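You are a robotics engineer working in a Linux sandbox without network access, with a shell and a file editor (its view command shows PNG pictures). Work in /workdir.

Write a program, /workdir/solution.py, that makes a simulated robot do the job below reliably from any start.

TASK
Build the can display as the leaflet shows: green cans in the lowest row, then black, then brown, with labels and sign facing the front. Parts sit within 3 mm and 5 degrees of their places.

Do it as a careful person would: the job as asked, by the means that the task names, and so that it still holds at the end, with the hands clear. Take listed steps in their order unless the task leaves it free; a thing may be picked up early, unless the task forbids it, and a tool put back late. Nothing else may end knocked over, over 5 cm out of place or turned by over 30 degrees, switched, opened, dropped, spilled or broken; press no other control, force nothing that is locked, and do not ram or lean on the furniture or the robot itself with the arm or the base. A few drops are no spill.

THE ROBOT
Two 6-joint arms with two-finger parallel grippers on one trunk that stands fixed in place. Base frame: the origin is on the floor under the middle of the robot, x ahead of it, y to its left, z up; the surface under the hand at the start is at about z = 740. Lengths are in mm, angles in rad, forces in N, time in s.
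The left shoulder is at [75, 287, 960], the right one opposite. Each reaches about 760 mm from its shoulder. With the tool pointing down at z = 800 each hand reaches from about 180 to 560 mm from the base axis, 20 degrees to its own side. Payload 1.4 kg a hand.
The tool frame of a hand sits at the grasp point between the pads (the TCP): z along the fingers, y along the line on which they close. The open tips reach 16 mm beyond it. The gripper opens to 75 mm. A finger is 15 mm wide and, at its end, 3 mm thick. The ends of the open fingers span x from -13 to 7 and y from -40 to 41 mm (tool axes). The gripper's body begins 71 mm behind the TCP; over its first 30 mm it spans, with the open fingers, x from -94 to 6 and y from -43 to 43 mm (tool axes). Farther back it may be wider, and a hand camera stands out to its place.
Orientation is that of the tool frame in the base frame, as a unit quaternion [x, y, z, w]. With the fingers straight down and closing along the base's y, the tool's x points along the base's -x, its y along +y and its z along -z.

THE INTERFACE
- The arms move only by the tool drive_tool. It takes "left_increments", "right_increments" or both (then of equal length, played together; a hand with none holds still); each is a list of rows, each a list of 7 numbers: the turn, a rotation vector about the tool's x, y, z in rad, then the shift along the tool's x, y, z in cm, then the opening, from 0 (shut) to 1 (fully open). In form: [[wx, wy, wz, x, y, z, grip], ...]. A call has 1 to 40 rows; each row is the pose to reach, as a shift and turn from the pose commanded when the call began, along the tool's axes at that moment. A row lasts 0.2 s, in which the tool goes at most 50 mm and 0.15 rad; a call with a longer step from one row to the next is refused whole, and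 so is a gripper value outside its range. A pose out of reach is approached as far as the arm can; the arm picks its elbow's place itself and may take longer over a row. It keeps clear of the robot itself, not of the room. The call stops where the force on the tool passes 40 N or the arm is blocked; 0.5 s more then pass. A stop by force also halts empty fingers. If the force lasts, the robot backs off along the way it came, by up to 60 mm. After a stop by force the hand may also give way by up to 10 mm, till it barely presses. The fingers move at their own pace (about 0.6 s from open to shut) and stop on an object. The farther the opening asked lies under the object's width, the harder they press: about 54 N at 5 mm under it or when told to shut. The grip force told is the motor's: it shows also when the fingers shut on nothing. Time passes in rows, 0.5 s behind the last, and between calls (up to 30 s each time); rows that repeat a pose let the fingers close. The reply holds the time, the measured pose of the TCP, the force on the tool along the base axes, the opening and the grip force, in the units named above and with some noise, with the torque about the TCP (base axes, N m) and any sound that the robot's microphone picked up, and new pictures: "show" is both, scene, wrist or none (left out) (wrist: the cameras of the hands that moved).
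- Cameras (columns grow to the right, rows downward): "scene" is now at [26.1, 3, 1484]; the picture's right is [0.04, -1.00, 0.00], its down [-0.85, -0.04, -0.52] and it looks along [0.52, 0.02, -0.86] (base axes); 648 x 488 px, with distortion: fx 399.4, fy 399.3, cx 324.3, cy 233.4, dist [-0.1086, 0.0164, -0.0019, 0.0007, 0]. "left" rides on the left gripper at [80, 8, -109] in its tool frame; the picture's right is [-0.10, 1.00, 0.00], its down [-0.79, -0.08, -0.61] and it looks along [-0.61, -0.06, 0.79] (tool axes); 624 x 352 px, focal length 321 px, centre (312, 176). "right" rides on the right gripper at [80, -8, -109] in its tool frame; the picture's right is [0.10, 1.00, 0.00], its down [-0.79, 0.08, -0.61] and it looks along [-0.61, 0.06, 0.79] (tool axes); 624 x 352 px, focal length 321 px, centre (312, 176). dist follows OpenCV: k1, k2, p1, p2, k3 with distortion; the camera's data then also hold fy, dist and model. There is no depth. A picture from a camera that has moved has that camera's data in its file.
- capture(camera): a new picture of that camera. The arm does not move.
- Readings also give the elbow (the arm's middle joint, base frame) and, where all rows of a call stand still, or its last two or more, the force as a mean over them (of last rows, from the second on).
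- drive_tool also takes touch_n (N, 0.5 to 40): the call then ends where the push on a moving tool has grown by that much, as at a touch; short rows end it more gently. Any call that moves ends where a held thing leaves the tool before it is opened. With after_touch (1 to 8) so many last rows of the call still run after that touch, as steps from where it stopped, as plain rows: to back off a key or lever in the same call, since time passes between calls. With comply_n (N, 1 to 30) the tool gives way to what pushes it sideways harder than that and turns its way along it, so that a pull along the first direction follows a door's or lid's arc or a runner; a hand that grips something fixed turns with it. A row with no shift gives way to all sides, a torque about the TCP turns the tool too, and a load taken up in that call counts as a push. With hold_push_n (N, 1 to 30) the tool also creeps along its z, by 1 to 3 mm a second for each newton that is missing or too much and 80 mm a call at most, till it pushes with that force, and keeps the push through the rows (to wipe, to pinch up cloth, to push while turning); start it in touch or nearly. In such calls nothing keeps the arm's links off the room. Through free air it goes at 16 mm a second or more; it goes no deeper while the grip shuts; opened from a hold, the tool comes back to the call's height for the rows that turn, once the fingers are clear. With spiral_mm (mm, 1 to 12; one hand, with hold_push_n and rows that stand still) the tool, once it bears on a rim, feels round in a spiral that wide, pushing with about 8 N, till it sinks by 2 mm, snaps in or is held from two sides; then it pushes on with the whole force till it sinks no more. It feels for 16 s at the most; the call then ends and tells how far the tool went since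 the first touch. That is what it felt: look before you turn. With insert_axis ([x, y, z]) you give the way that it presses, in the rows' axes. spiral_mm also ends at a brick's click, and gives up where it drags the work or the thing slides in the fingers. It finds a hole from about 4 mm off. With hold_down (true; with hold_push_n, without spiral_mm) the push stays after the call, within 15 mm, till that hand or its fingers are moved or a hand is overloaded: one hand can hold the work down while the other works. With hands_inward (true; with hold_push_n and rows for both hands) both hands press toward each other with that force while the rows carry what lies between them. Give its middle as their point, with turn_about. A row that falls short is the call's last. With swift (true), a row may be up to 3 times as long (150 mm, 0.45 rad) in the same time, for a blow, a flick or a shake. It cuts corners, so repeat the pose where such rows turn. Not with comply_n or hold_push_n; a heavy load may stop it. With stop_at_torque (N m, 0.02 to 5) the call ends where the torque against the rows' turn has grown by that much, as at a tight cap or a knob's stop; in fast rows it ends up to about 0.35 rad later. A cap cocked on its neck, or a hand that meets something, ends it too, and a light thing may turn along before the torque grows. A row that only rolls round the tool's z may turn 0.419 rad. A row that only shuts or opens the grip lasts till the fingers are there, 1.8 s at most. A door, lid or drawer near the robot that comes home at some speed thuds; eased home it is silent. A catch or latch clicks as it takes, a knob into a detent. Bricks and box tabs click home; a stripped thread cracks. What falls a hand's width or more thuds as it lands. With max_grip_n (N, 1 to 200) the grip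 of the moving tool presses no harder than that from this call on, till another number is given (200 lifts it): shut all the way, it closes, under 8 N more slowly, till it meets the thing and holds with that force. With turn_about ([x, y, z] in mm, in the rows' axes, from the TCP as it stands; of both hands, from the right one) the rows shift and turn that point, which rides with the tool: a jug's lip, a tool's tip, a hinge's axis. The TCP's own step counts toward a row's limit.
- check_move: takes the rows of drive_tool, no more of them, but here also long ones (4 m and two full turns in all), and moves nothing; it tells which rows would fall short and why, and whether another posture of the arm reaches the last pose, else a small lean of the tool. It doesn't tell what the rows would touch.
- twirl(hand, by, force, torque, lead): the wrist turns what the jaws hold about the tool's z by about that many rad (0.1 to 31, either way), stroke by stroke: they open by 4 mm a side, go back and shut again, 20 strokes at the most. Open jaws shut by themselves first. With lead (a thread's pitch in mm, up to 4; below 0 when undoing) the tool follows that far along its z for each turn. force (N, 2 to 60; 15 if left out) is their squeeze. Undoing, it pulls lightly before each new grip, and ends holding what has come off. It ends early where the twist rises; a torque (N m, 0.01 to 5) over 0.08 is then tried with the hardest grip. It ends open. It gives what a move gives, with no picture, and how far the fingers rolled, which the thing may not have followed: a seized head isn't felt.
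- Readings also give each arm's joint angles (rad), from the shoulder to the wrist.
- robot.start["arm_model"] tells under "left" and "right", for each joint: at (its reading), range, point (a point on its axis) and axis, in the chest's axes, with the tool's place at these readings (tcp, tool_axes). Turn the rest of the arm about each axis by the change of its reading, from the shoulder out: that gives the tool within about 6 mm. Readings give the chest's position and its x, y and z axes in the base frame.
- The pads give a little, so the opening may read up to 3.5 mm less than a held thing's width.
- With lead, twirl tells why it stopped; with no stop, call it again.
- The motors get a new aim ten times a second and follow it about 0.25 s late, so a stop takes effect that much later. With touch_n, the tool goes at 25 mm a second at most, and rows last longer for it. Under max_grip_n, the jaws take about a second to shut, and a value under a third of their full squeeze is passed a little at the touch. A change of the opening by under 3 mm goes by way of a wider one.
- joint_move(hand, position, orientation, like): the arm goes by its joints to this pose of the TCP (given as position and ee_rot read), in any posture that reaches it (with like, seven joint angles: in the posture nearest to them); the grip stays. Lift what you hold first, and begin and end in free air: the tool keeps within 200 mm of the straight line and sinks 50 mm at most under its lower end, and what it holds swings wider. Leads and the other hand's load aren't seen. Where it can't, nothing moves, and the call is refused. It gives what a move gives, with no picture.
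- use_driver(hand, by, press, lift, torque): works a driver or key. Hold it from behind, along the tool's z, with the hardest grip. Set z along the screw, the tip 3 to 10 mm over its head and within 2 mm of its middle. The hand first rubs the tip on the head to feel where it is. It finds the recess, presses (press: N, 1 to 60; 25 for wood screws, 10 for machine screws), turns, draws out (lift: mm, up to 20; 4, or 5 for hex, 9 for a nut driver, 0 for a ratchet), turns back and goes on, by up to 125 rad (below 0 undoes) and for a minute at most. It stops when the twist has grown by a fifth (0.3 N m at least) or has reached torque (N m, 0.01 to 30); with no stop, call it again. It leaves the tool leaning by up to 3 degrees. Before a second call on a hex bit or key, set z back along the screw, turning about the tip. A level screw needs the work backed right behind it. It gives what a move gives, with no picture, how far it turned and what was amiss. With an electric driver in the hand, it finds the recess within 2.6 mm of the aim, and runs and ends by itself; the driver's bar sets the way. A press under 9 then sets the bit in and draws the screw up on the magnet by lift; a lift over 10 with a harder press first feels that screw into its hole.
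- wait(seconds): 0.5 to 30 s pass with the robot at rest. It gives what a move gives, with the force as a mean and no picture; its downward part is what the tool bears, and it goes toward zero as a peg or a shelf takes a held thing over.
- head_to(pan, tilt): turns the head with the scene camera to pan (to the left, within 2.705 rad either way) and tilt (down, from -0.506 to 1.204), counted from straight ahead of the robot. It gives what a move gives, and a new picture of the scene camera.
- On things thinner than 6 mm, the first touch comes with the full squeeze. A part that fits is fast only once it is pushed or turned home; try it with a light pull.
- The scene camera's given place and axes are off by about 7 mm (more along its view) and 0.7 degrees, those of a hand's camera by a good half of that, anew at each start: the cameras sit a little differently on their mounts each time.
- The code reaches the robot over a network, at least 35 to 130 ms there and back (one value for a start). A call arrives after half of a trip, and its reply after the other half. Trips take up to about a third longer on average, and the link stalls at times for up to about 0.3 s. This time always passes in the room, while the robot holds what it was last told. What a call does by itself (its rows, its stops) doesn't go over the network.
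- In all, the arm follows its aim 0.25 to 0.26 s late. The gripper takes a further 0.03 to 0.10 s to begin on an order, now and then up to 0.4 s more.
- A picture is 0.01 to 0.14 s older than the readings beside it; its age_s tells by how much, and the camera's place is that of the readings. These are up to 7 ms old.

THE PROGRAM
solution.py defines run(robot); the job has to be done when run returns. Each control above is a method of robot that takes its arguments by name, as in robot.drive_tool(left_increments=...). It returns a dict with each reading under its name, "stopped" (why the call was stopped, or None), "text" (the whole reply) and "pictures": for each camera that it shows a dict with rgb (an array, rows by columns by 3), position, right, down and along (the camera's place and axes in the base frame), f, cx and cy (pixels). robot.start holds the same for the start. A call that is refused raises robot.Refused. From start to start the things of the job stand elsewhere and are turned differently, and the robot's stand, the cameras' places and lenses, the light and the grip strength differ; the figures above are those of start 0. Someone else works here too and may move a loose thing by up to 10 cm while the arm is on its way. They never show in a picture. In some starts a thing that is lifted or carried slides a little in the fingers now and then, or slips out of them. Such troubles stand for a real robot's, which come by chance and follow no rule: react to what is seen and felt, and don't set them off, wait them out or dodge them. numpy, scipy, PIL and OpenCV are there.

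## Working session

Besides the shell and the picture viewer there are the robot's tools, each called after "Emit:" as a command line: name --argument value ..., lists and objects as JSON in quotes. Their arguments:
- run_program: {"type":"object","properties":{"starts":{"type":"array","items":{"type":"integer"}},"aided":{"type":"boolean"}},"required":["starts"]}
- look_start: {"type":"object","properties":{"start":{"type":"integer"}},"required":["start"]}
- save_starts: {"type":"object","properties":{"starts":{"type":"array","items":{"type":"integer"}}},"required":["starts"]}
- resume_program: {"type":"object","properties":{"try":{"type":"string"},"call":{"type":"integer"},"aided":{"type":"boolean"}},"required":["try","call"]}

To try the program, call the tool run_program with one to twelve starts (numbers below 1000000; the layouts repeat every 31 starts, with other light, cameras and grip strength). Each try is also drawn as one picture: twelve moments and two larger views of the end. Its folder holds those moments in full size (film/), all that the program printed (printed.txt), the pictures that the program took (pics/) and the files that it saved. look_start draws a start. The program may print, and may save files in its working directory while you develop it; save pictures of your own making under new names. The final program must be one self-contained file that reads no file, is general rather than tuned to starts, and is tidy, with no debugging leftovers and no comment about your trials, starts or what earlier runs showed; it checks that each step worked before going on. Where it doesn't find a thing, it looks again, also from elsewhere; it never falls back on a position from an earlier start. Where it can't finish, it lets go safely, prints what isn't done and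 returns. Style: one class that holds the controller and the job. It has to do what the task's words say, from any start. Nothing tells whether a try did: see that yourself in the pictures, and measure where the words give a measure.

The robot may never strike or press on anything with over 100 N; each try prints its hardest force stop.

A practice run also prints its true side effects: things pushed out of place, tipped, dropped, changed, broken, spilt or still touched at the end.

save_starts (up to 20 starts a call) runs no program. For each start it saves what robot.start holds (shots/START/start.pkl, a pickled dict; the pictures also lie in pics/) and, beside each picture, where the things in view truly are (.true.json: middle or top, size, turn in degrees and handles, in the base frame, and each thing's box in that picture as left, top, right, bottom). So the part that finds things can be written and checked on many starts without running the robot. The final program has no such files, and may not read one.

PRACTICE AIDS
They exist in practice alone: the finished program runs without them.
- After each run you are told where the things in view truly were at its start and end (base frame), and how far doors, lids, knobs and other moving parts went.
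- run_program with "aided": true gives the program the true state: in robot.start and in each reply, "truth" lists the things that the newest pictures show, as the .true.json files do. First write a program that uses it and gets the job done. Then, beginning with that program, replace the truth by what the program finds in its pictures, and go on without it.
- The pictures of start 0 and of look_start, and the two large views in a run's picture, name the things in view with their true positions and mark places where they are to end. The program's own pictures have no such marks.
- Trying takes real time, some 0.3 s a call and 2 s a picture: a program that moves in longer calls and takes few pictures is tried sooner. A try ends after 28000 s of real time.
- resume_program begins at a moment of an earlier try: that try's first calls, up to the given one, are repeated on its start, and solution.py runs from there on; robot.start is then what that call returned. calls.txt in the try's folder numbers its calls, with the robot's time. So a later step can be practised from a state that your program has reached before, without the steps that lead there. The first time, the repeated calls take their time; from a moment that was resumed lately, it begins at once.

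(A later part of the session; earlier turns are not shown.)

View /workdir/dev/a.png

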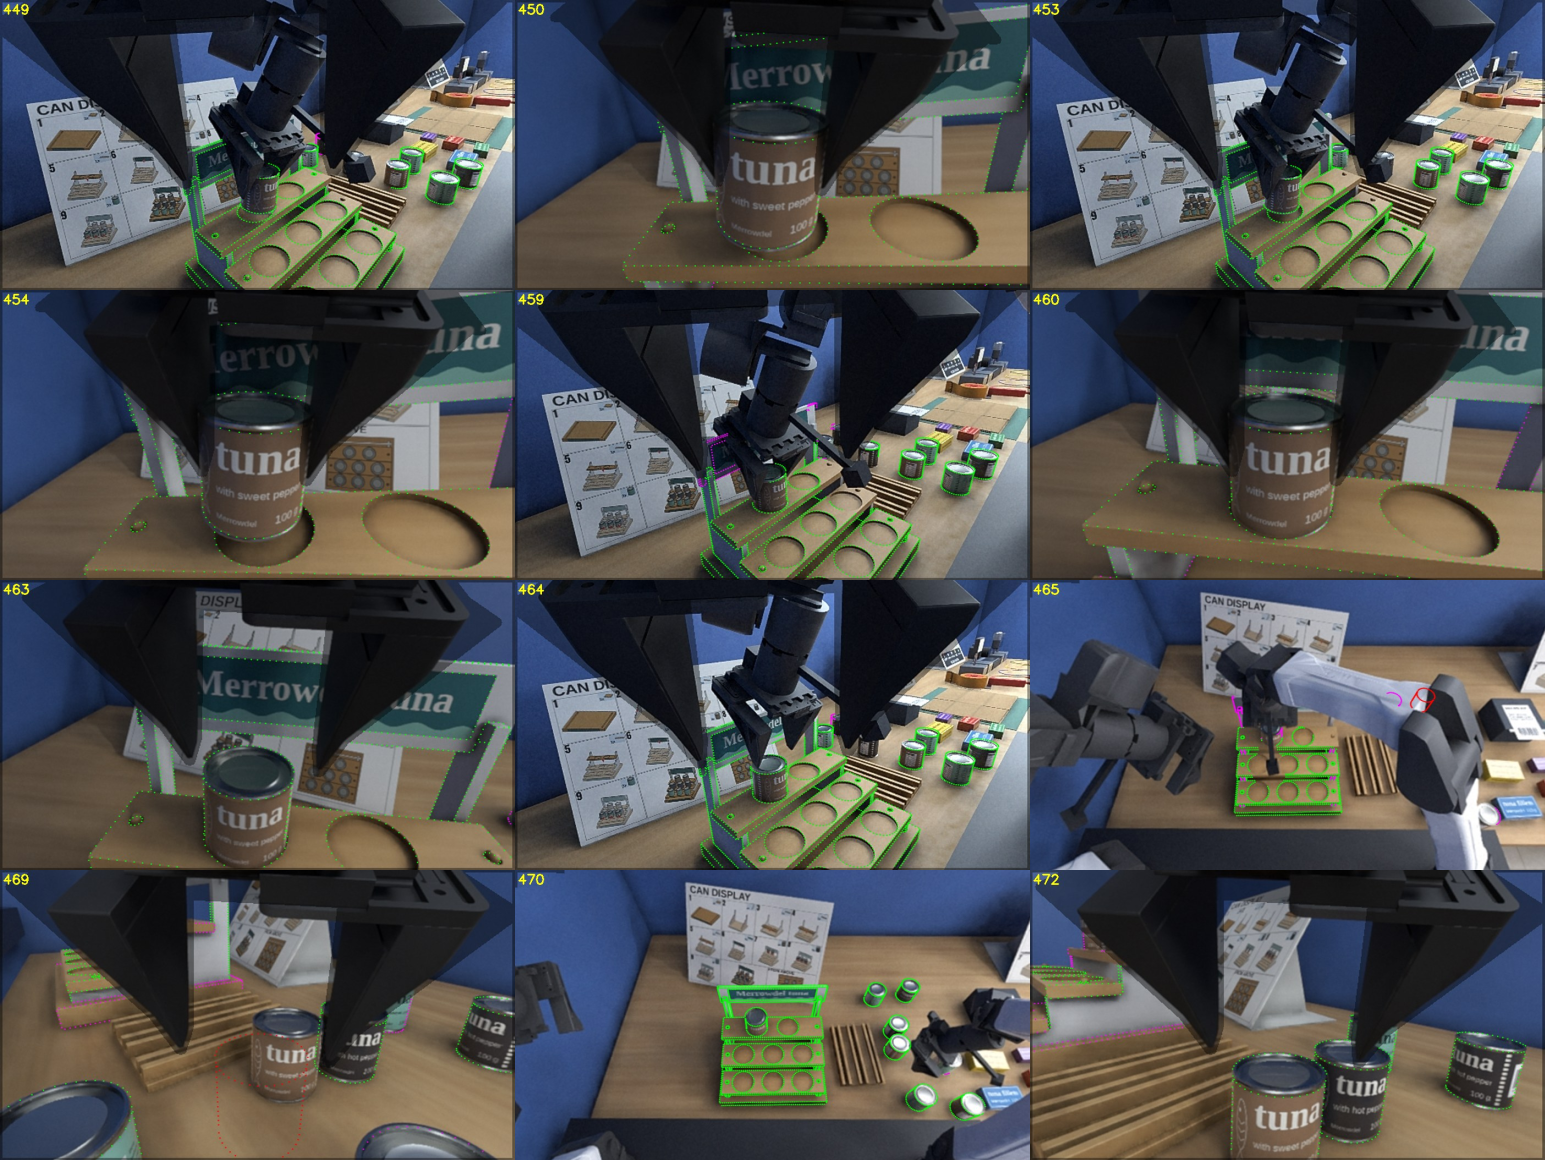

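```bash
cd /workdir; wc -l src/*.py; cat src/a_geo.py src/b_arm.py src/c_shapes.py src/c_work.py
```

```text
   108 src/a_geo.py
   113 src/b_arm.py
   198 src/c_shapes.py
   100 src/c_work.py
   235 src/d_vision.py
    89 src/d_words.py
   398 src/e_est.py
   297 src/f_move.py
   163 src/g_plan.py
   432 src/h_job.py
     4 src/z_run.py
  2137 total
"""Builds the can display: base turned to the front, sides, shelves, sign, then the cans.

Every picture is matched against edge models of the parts. One Kalman filter holds the
parts' poses together with the errors of the arms and cameras. Units are mm, rad and N.
"""
from itertools import product
from types import SimpleNamespace as Record

import cv2
import numpy as np
from scipy.ndimage import gaussian_filter
from scipy.sparse.csgraph import dijkstra
from scipy.spatial.transform import Rotation

RAD = np.pi / 180
X, Y, Z = range(3)
EX, EY, EZ = np.eye(3)
TABLE = 740.0


# ------------------------------------------------------------------ poses (4 x 4 matrices)

def norm(v):
    return np.linalg.norm(v, axis=-1)


def unit(v):
    v = np.asarray(v, float)
    return v / np.maximum(norm(v), 1e-9)[..., None]


def wrap(angle, period=2 * np.pi):
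    return (angle + period / 2) % period - period / 2


def pose(position, rotation):
    t = np.eye(4)
    t[:3, 3], t[:3, :3] = position, rotation
    return t


def shift(x=0.0, y=0.0, z=0.0):
    return pose((x, y, z), np.eye(3))


def spin(axis, angle):
    """The turn about X, Y or Z; an array of angles gives an array of poses."""
    t = np.tile(np.eye(4), np.shape(angle) + (1, 1))
    a, b = (axis + 1) % 3, (axis + 2) % 3
    t[..., a, a] = t[..., b, b] = np.cos(angle)
    t[..., b, a], t[..., a, b] = np.sin(angle), -np.sin(angle)
    return t


def flat(x, y, yaw, z=TABLE):
    return shift(x, y, z) @ spin(Z, yaw)


def about(point, motion):
    return shift(*point) @ motion @ shift(*-np.asarray(point, float))


def inverse(t):
    return np.linalg.inv(t)


def apply(t, points):
    return np.asarray(points, float) @ np.swapaxes(t[..., :3, :3], -1, -2) + (
        t[..., None, :3, 3] if t.ndim > 2 else t[:3, 3])


def nudge(vector):
    """The pose with this shift (first three numbers) and rotation vector (last three)."""
    return pose(vector[:3], cv2.Rodrigues(np.array(vector[3:], float))[0])


def offset(a, b):
    """The vector v for which a @ nudge(v) is b."""
    step = inverse(a) @ b
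    return np.concatenate([step[:3, 3], Rotation.from_matrix(step[:3, :3]).as_rotvec()])


def adjoint(t):
    """Turns a small nudge of the frame t into the same motion, as a nudge of t's parent."""
    result = np.zeros((6, 6))
    result[:3, :3] = result[3:, 3:] = t[:3, :3]
    result[:3, 3:] = np.cross(t[:3, 3], t[:3, :3].T).T
    return result


def between(a, b, step, turn):
    """Poses on the straight way from a (left out) to b, at most this far apart."""
    v = offset(a, b)
    count = int(max(norm(v[:3]) / step, norm(v[3:]) / turn)) + 1
    return [a @ nudge(v * (i + 1) / count) for i in range(count)]


def yaw_of(t):
    return np.arctan2(t[1, 0] - t[0, 1], t[0, 0] + t[1, 1])


def tilt_of(t):
    return np.arccos(np.clip(t[2, 2], -1, 1))


def spread(mm, degrees):
    """Six standard deviations of a nudge, from one or three numbers for shift and turn each."""
    return np.concatenate([np.ones(3) * mm, np.ones(3) * degrees * RAD])


# ------------------------------------------------------------------ the arms

JOINTS = [0, 1, 3, 4, 5, 6]
JOINT_AXES = (Z, Y, Y, Y, X, Z)
LINK_MASSES = ((1, (132, 0, 0), 1.4), (2, (126, 0, 0), 1.0), (3, (0, 0, -74), 0.45),
               (4, (0, 0, -35), 0.4), (6, (-40, 0, -90), 0.65))
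STIFFNESS = np.array([80, 80, 80, 5, 5, 5]) * 1000.0
FRICTION_LAG = np.array([[9, 27, 22, 22, 15, 15], [-9, -19, -22, -20, -16, -15]]) / 1000
SCATTER = np.array([2.0, 0.0, 5.0, 3.0, 3.0, 2.5]) / 1000
SHOULDER, STILL = 1, 2
LEAST_BEND = 0.12
FULL_OPENING = 75.0
TIP = 15.5
DOWN = spin(Y, np.pi)

# Balls (x, y, z, radius) that fill a finger, with y counted from its pad, and the rest of a hand.
FINGER_BALLS = np.array([
    (4.5, 1, 14.5, 1), (-4.5, 1, 14.5, 1), (5, 2, 7, 2), (-3, 2, 7, 2), (-10, 2, 7, 2),
    (5, 2.5, -2, 2.5), (-6, 2.5, -2, 2.5), (-17, 2.5, -2, 2.5), (5, 3.5, -14, 3.5),
    (-6, 3.5, -14, 3.5), (-16, 3.5, -14, 3.5), (-26, 3.5, -14, 3.5), (2, 7, -32, 7),
    (-18, 7, -32, 7), (-38, 7, -32, 7), (-2, 11, -54, 11), (-26, 11, -54, 11), (-52, 11, -54, 11)])
PALM_BALLS = np.array(
    [(x, y, -86, 17) for x in (-9, -33, -56, -79) for y in (-33, -11, 11, 33)]
    + [(-45, 0, z, 36) for z in (-125, -165)]
    + [(88, 0, -119, 29), (50, 0, -135, 12), (20, 0, -140, 12)])
FINGERS = 2 * len(FINGER_BALLS)


def arm_geometry(start, name):
    """The arm as a chain of plain turns and shifts, from the model that the robot tells."""
    model = start['arm_model'][name]
    at, limits, point, axis = (np.array(model[key], float)[JOINTS] for key in ('at', 'range', 'point', 'axis'))
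    outward = np.cross(axis[1], EZ)
    outward *= np.sign(outward @ (point[1] - point[0]))
    heading = np.arctan2(outward[1], outward[0])
    plane = inverse(shift(*point[0]) @ spin(Z, heading))
    p, a = apply(plane, point), axis @ plane[:3, :3].T
    sign = np.sign([a[0, Z], a[1, Y], a[2, Y], a[3, Y], a[4, X], a[5, Z]])
    a = a * sign[:, None]
    pitch = [np.arctan2(-v[Z], v[X]) for v in (p[2] - p[1], p[3] - p[2], a[4])]
    angles = np.array([heading, *np.diff(pitch, prepend=0), -np.arcsin(a[5, Y]), at[5] * sign[5]])
    drop = (p[4] - p[3]) @ np.cross(a[4], EY)
    links = [shift(), shift(p[1, X], 0, p[1, Z]), shift(norm(p[2] - p[1])), shift(norm(p[3] - p[2])),
             shift(z=drop), shift(), shift()]
    arm = Record(root=point[0] + start['chest position'], sign=sign, zero=angles - at * sign,
                 limits=limits, links=links)
    limits[2] = np.sort((np.maximum(limits[2] * sign[2] + arm.zero[2], LEAST_BEND) - arm.zero[2]) * sign[2])
    tool = pose(np.array(model['tcp']) - point[0], Rotation.from_matrix(np.transpose(model['tool_axes'])).as_matrix())
    links[6] = inverse(link_frames(arm, at)[5]) @ tool
    return arm


def link_frames(arm, joints):
    """The frames of the six links and of the tool, seen from the arm's root."""
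    angles = joints * arm.sign + arm.zero
    frames, t = [], np.eye(4)
    for i, axis in enumerate(JOINT_AXES):
        t = t @ arm.links[i] @ spin(axis, angles[..., i])
        frames.append(t)
    return np.stack(frames + [t @ arm.links[6]], axis=-3)


def solve_arm(arm, tool):
    """The joints that give these tool poses, and how far (rad) the elbow is from stretched."""
    wrist = tool @ inverse(arm.links[6])
    x, y, z = np.moveaxis(wrist[..., :3, 3], -1, 0)
    heading = np.arctan2(y, x)
    r = spin(Z, -heading) @ wrist
    pitch = np.arctan2(r[..., 0, 2], r[..., 2, 2])
    upper, fore, drop = arm.links[2][X, 3], arm.links[3][X, 3], arm.links[4][Z, 3]
    out = np.hypot(x, y) - arm.links[1][X, 3] - drop * np.sin(pitch)
    up = z - arm.links[1][Z, 3] - drop * np.cos(pitch)
    elbow = np.arccos(np.clip((out ** 2 + up ** 2 - upper ** 2 - fore ** 2) / (2 * upper * fore), -1, 1))
    shoulder = -np.arctan2(up, out) - np.arctan2(fore * np.sin(elbow), upper + fore * np.cos(elbow))
    angles = np.stack([heading, shoulder, elbow, pitch - shoulder - elbow,
                       -np.arcsin(np.clip(r[..., 1, 2], -1, 1)), np.arctan2(r[..., 1, 0], r[..., 1, 1])], axis=-1)
    middle = arm.limits.mean(axis=1)
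    return middle + wrap((angles - arm.zero) * arm.sign - middle), elbow


def joint_axes(arm, frames):
    """The directions of the six joint axes and a point on each."""
    axes = np.stack([frames[..., i, :3, axis] for i, axis in enumerate(JOINT_AXES)], axis=-2)
    return axes * arm.sign[:, None], frames[..., :6, :3, 3]


def torques(arm, frames, link, point, force):
    """The joint torques (N mm) of a force that acts on this point of a link."""
    axes, pivots = joint_axes(arm, frames)
    where = apply(frames[..., link, :, :], [point])
    return (axes * np.cross(where - pivots, force)).sum(axis=-1) * (np.arange(6) <= link)


def error_terms(arm, joints, lag):
    """What a joint's true angle may differ by from its reading: a constant, flex, sag and play."""
    frames = link_frames(arm, joints)
    weight = sum(torques(arm, frames, link, point, -9.81 * kg * EZ) for link, point, kg in LINK_MASSES)
    lag = lag * np.ones_like(joints)
    return np.stack([np.ones_like(lag), lag, weight / 1000, np.tanh(lag / 0.01)], axis=-2)


def arm_balls(frames, opening):
    """Centres and radii of balls that fill the arm: the fingers first, the upper arm last."""
    hand = np.vstack([FINGER_BALLS, FINGER_BALLS * (1, -1, 1, 1), PALM_BALLS])
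    groups = ((6, hand), (3, np.array([(20, 0, -70, 40), (0, 0, 0, 42)])),
              (2, np.array([(x, 0, 0, 42) for x in range(0, 250, 50)])),
              (1, np.array([(x, 0, 0, 45) for x in (150, 200)])))
    centres = np.concatenate([apply(frames[..., link, :, :], balls[:, :3]) for link, balls in groups], axis=-2)
    half = np.asarray(opening)[..., None, None] / 2 * frames[..., 6, None, :3, Y]
    centres[..., :FINGERS, :] += half * np.repeat([1, -1], FINGERS // 2)[:, None]
    return centres, np.concatenate([balls[:, 3] for _, balls in groups])


# ------------------------------------------------------------------ the parts
# A part's origin is the middle of its underside. Its front is -y; a side's low step is at -x.

BASE_TOP, SLOT_X, SLOT_HALF, SLOT_DEPTH = 25.0, 115.0, 105.5, 14.0
STEPS = ((-75.0, 28.0), (-13.0, 58.0), (49.0, 88.0))
POST_X, POST_TOP, POST_NOTCH, SIGN_NOTCH = 93.0, 175.0, 15.0, 8.0
SHELF_TOP, WELL_DEPTH, PEG_HEIGHT = 12.0, 6.0, 16.3
WELLS = {'long row': (-75.0, 0.0, 75.0), 'short row': (-40.0, 40.0)}
CAN_RADIUS, CAN_TOP = 26.5, 56.0
ROW_COLOURS = ('green', 'black', 'brown')
STANDING = spin(X, np.pi / 2)
NONE = np.zeros(3)


def edge(a, b, faces, darker=NONE, step=4.0):
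    """Samples of an edge: point, direction, the normals of its two faces, and the darker way."""
    a, b = np.array(a, float), np.array(b, float)
    count = max(1, round(norm(b - a) / step))
    samples = np.tile(np.array([a, unit(b - a), *faces, darker], float), (count, 1, 1))
    samples[:, 0] += np.outer((np.arange(count) + 0.5) / count, b - a)
    return samples


def ring(x, z, radius, count, darker=0.0):
    """The rim of a round hole in a level face."""
    out = spin(Z, np.arange(count) * 2 * np.pi / count)[:, :3, X]
    return np.stack([(x, 0, z) + radius * out, np.cross(EZ, out), EZ + 0 * out, -out, -darker * out], axis=1)


def rectangle(x0, x1, y0, y1):
    return [(x0, y0), (x1, y0), (x1, y1), (x0, y1)]


def sides_of(outline):
    corners = np.c_[outline, np.zeros(len(outline))]
    ends = np.roll(corners, -1, axis=0)
    normals = unit(np.cross(ends - corners, EZ))
    return zip(corners, ends, normals, np.roll(normals, 1, axis=0))


def prism(outline, low, high, step=4.0):
    edges = []
    for a, b, normal, before in sides_of(outline):
        edges += [edge(a + high * EZ, b + high * EZ, (EZ, normal), step=step),
                  edge(a + low * EZ, b + low * EZ, (-EZ, normal), step=step),
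                  edge(a + low * EZ, a + high * EZ, (before, normal), step=step)]
    return np.vstack(edges)


def dark_patch(outline, height):
    return np.vstack([edge(a + height * EZ, b + height * EZ, (EZ, NONE), -normal)
                      for a, b, normal, _ in sides_of(outline)])


def make_shape(kind, edges, boxes, kg, **more):
    """Boxes are (low corner, high corner). Marks are points of the front that are greener than plain."""
    boxes = np.array(boxes, float)
    corners = np.array([corner for box in boxes for corner in product(*box.T)])
    shape = Record(kind=kind, edges=edges, boxes=boxes, kg=kg, pegs=(), slits=(), marks=None, round=False,
                   middle=corners.mean(axis=0), hull=np.vstack([corners, edges[::4, 0]]), symmetric=False, pale=False)
    vars(shape).update(more)
    return shape


def front_marks(half, y, heights):
    return np.array([(x, y, z) for x in np.linspace(-half, half, 21) for z in heights])


def base_shape():
    slots = [dark_patch(rectangle(x - 5, x + 5, -SLOT_HALF, SLOT_HALF), BASE_TOP) for x in (-SLOT_X, SLOT_X)]
    edges = np.vstack([prism(rectangle(-135, 135, -120, 120), 0, BASE_TOP, 5), *slots])
    return make_shape('base', edges, [((-135, -120, 0), (135, 120, BASE_TOP))], 1.0,
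                      marks=front_marks(85, -120, (10, 12.5, 15)), plain=-0.14, print_size=8, symmetric=True,
                      slits=[(x, y, BASE_TOP) for x in (-SLOT_X, SLOT_X) for y in range(-90, 91, 20)])


def side_shape():
    outline = [(-105, 0), (105, 0), (105, 175), (96.25, 175), (96.25, 160), (89.75, 160), (89.75, 175),
               (81, 175), (81, 88), (19, 88), (19, 58), (-43, 58), (-43, 28), (-105, 28)]
    boxes = [((x, -4.5, 0), (105, 4.5, z)) for x, z in ((-105, 28), (-43, 58), (19, 88), (81, 175))]
    shape = make_shape('side', prism(outline, -4.5, 4.5, 3.5) @ STANDING[:3, :3].T, boxes, 0.08,
                       pegs=[(x, z, PEG_HEIGHT, 3.8) for x, z in STEPS], middle=np.array([33.0, 0, 49]), pale=True)
    shape.hull = np.vstack([shape.hull, [(x, 0, z + PEG_HEIGHT) for x, z in STEPS]])
    return shape


def shelf_shape(kind):
    edges = [prism(rectangle(-128, 128, -30, 30), 0, SHELF_TOP, 5)]
    edges += [ring(x, SHELF_TOP, 27.3, 36) for x in WELLS[kind]]
    edges += [ring(x, SHELF_TOP, 4.1, 10, darker=1.0) for x in (-SLOT_X, SLOT_X)]
    return make_shape(kind, np.vstack(edges), [((-128, -30, 0), (128, 30, SHELF_TOP))], 0.09, symmetric=True)


def sign_shape():
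    outline = [(-128, 0), (-120.5, 0), (-120.5, 8), (-109.5, 8), (-109.5, 0), (109.5, 0), (109.5, 8),
               (120.5, 8), (120.5, 0), (128, 0), (128, 60), (-128, 60)]
    edges = np.vstack([prism(outline, -2.5, 2.5, 3.5), dark_patch(rectangle(-104.5, 104.5, 9.5, 53.5), 2.5)])
    return make_shape('sign', edges @ STANDING[:3, :3].T, [((-128, -2.5, 0), (128, 2.5, 60))], 0.05,
                      marks=front_marks(95, -2.5, (15, 22, 48)), plain=0.05, print_size=40, symmetric=True, pale=True)


def can_shape():
    rim = ring(0, CAN_TOP - 1, CAN_RADIUS, 40)
    box = ((-CAN_RADIUS, -CAN_RADIUS, 0), (CAN_RADIUS, CAN_RADIUS, CAN_TOP))
    hull = np.vstack([rim[::3, 0] * (1, 1, 0) + z * EZ for z in (0, CAN_TOP / 2, CAN_TOP)])
    return make_shape('can', rim, [box], 0.13, round=True, hull=hull)


def finger_edges(opening):
    """The outline of both fingers in the tool's frame, as the hand's own camera sees it."""
    edges = []
    for side in (1, -1):
        for a, b, darker in (((5, -0.15, TIP), (-5.6, -0.15, TIP), -EZ),
                             ((-5.6, -0.15, TIP), (-42.8, 1, -30), EY),
                             ((8.5, 1.3, TIP), (9, 6.2, -13.8), -EY),
                             ((9, 6.2, -13.8), (9.3, 21, -50), -EY)):
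            a, b = (np.array([a, b]) + EY * opening / 2) * (1, side, 1)
            edges.append(edge(a, b, (EX, NONE), darker * (1, side, 1), 2.0))
    return np.vstack(edges)


def outline_from(shape, eye):
    """A shape's edges, with the outlines of its round pieces as they lie for this eye."""
    if shape.round:
        toward = unit(eye * (1, 1, 0))
        graze = np.arccos(min(1.0, CAN_RADIUS / max(norm(eye[:2]), 1)))
        out = -shape.edges[:, 3]
        facing = out @ toward > np.cos(graze)
        arcs = []
        for keep, radius, z in ((~facing, 26.5, 55.3), (facing, 26.2, 53.0), (facing, 26.3, 0.8)):
            arc = shape.edges[keep].copy()
            arc[:, 0] = out[keep] * radius + z * EZ
            arc[:, 2:4] = unit(eye - arc[:, 0])[:, None] * [[1], [0]]
            arcs.append(arc)
        if graze > 0.2:
            for way in apply(spin(Z, np.array([graze, -graze])), [toward])[:, 0]:
                arcs.append(edge(26.2 * way + 4 * EZ, 26.2 * way + 51 * EZ, (toward, NONE), step=3.5))
        return np.vstack(arcs)
    edges = [shape.edges]
    for x, z, height, radius in shape.pegs:
        toward = unit((eye - (x, 0, 0)) * (1, 1, 0))
        for way in (np.cross(EZ, toward), np.cross(toward, EZ)):
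            foot = (x, 0, z) + radius * way
            edges.append(edge(foot + 2 * EZ, foot + (height - radius) * EZ, (toward, NONE), step=3.0))
    return np.vstack(edges)


SHAPES = {shape.kind: shape for shape in (
    base_shape(), side_shape(), shelf_shape('long row'), shelf_shape('short row'), sign_shape(), can_shape())}


# ------------------------------------------------------------------ solids: what is in the way

def solids_of(boxes, t, is_round=False):
    """Each solid is (pose of its middle, half sizes, whether it is a cylinder)."""
    return [(t @ shift(*(low + high) / 2), (high - low) / 2, is_round) for low, high in np.array(boxes, float)]


def distances(points, solids):
    """The signed distance from each point to the nearest of the solids, up to 200 mm."""
    cloud = points.reshape(-1, 3)
    nearest = np.full(len(cloud), 200.0)
    for t, half, is_round in solids:
        local = np.abs((cloud - t[:3, 3]) @ t[:3, :3])
        beyond = local - half
        if is_round:
            beyond[:, X], beyond[:, Y] = np.hypot(local[:, X], local[:, Y]) - half[X], -1e3
        worst = np.maximum(np.maximum(beyond[:, X], beyond[:, Y]), beyond[:, Z])
        near = np.flatnonzero(worst < nearest)
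        exact = norm(np.maximum(beyond[near], 0)) + np.minimum(worst[near], 0)
        nearest[near] = np.minimum(nearest[near], exact)
    return nearest.reshape(points.shape[:-1])


def behind_solids(eye, points, solids, grow):
    """Whether the solids, grown by so much, hide each point from the eye."""
    hidden = np.zeros(len(points), bool)
    for t, half, is_round in solids:
        start, way = (points - t[:3, 3]) @ t[:3, :3], (eye - points) @ t[:3, :3] + 1e-9
        a, b = (-half - grow - start) / way, (half + grow - start) / way
        enter, leave = np.minimum(a, b), np.maximum(a, b)
        if is_round:
            speed = (way[:, :2] ** 2).sum(axis=1)
            middle = -(start * way)[:, :2].sum(axis=1) / speed
            chord = middle ** 2 - ((start[:, :2] ** 2).sum(axis=1) - (half[X] + grow) ** 2) / speed
            chord = np.sqrt(np.maximum(chord, 0))
            enter[:, X], leave[:, X] = middle - chord, middle + chord
        hidden |= np.maximum(enter.max(axis=1), 0) < np.minimum(leave.min(axis=1), 1)
    return hidden


def behind_balls(eye, points, centres, radii):
    rays, to_ball = points - eye, centres - eye
    length = norm(rays)[:, None]
    along = rays @ to_ball.T / length
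    return (((to_ball ** 2).sum(axis=1) - along ** 2 < radii ** 2) & (along > 0) & (along < length)).any(axis=1)


# ------------------------------------------------------------------ where parts go and how they are taken

def make_places():
    """The places of the display in the base's frame, in the leaflet's order."""
    def place(name, kind, t, colour=None):
        return Record(name=name, kind=kind, pose=t, colour=colour, part=None, parent=None)

    floor, rows = BASE_TOP - SLOT_DEPTH, list(zip(('lowest', 'middle', 'top'), ('long row', 'long row', 'short row'), STEPS))
    places = [place(f'{name} side', 'side', flat(x, 0, np.pi / 2, floor)) for name, x in (('left', -SLOT_X), ('right', SLOT_X))]
    places += [place(f'{name} shelf', kind, shift(0, y, floor + z)) for name, kind, (y, z) in rows]
    places.append(place('sign', 'sign', shift(0, POST_X, floor + POST_TOP - POST_NOTCH - SIGN_NOTCH)))
    for (name, kind, (y, z)), colour in list(zip(rows, ROW_COLOURS))[::-1]:
        places += [place(f'{colour} can {i + 1} of the {name} row', 'can', shift(x, y, floor + z + SHELF_TOP - WELL_DEPTH), colour)
                   for i, x in enumerate(WELLS[kind])]
    return places


def pinches(spots, headings, tilts, width, play, by_tips=False, best_tilt=0):
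    """Rows of (tool pose, width, opening, cost). A spot is the TCP, or the lowest point of the tips, and a cost."""
    rows = []
    for (x, y, z, cost), heading, tilt in product(spots, headings, np.array(tilts) * RAD):
        z += (TIP * np.cos(tilt) + 5.5 * abs(np.sin(tilt))) * by_tips
        tool = shift(x, y, z) @ spin(Z, heading * RAD) @ spin(Y, -tilt) @ DOWN
        rows.append((tool, width, min(width + 2 * play, FULL_OPENING), cost + (8 if best_tilt else 2) * (tilt - best_tilt * RAD) ** 2))
    return rows


def make_grasps(kind):
    if kind == 'base':
        rows = pinches([(x, y, BASE_TOP - 12, abs(y) / 100) for x in (-127.5, 127.5) for y in range(-80, 81, 40)],
                       (90, -90), (10, 20, 30, 40, 50), 15, 3.3, by_tips=True, best_tilt=40)
    elif kind == 'side':
        rows = pinches([(33, 0, 70, 0), (55, 0, 68, 0.7)], (0,), range(20, 66, 5), 9, 14)
        rows += pinches([(93, 0, 140, 3)], (0, 180), range(0, 50, 10), 9, 14)
    elif kind == 'sign':
        rows = pinches([(x, 0, 44, abs(x) / 25) for x in range(-80, 81, 20)], (0, 180), range(0, 56, 5), 5, 16)
    elif kind == 'can':
        rows = pinches([(0, 0, 38, 0), (0, 0, 46, 0.8)], range(0, 360, 10), range(10, 61, 10), 53, 11)
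    else:
        wells = np.array(WELLS[kind])
        rows = pinches([(x, 0, 2.5, abs(x) / 25) for x in (0, 20, -20, 45, -45)], (0, 180), range(-20, 51, 10), 60, 8, by_tips=True)
        rows += pinches([(x, 0, SHELF_TOP - WELL_DEPTH, WEB_COST) for x in (wells[1:] + wells[:-1]) / 2],
                        (90, -90), range(0, 51, 10), wells[1] - wells[0] - 53.6, 10, by_tips=True)
    return Record(**{key: np.array(column) for key, column in zip(('tools', 'widths', 'openings', 'costs'), zip(*rows))})


WEB_COST = 5.0
GRASPS = {kind: make_grasps(kind) for kind in SHAPES}
HOVER, LIFT = 48.0, 25.0


def backed(tools, far=HOVER):
    """The tool poses from which a grasp is approached: above it and behind it."""
    result = np.array(tools)
    result[..., :3, 3] += far * unit(EZ - result[..., :3, Z])
    return result


def way_in(kind):
    """How a part is worked into its place, which is the origin.

    It comes askew with its toe first, which finds the opening and leads the rest. A step is a pose
    and a push at the toe; the first is where the part would touch the rim, and it dives a little
    farther. After each phase of steps the toe must be under a height. The weights tell how much
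    each shift and turn matters at the touch.
    """
    def step(at, push=(0, 0, 0), roll=0, pitch=0):
        return shift(*at) @ about(toe, spin(Y, pitch * RAD) @ spin(X, roll * RAD)), push

    def phase(under, *steps):
        return Record(under=under, poses=np.array([t for t, _ in steps]), pushes=np.array([push for _, push in steps], float))

    if kind == 'side':
        toe, top, dive, weights = (-105, 0, 0), SLOT_DEPTH, 4, (0.3, 0.7, 1, 15, 25, 50)
        phases = [phase(top - 3, step((9, 2.3, top), (0, -1.0, 0), 12, -5), step((8, 0, top - 9), (0, -0.6, -0.5), 0, -5)),
                  phase(8.0, step((-1, 0, 3), (-1.0, 0, -0.5), 0, -5), step((-1, 0, 2), (-1.0, 0, -0.5), 0, -1),
                        step((0, 0, -1), (-0.3, 0, -1)))]
    elif kind == 'sign':
        toe, top, dive, weights = (0, 0, 0), POST_NOTCH, 5, (1, 0.5, 1, 15, 70, 80)
        phases = [phase(top + SIGN_NOTCH - 2, step((0, 1.5, top + SIGN_NOTCH), roll=12)),
                  phase(top - 3, step((0, 2.5, top - 3), roll=12), step((0, 2.5, top - 3), (0, -1.0, -0.5), 12),
                        step((0, 0, top - 9), (0, -0.7, -1), 1)),
                  phase(4.5, step((0, 0, -1), (0, 0, -1)))]
    elif kind == 'can':
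        toe, dive, weights = (CAN_RADIUS, 0, 0), 3, (0.5, 0.8, 1, 15, 15, 25)
        phases = [phase(3.5, step((-4, 0, 3), (0.8, 0, 0), pitch=8), step((1, 0, -1), (0.6, 0, -1)), step((0, 0, -1), (0, 0, -1)))]
    else:
        toe, dive, weights = (0, 0, 0), 7, (0.8, 1, 1, 15, 35, 115)
        phases = [phase(PEG_HEIGHT - 2, step((0, 0, PEG_HEIGHT))), phase(7.0, step((0, 0, 5), (0, 0, -0.7)), step((0, 0, -1), (0, 0, -1.5)))]
    return Record(toe=toe, dive=dive, weights=np.array(weights), phases=phases, touch=phases[0].poses[0])


WAYS_IN = {kind: way_in(kind) for kind in SHAPES}


def over_place(kind):
    """The pose of a part, seen from its place, at which its way in begins."""
    return shift(0, 0 if kind == 'side' else -14, 22) @ WAYS_IN[kind].touch
```

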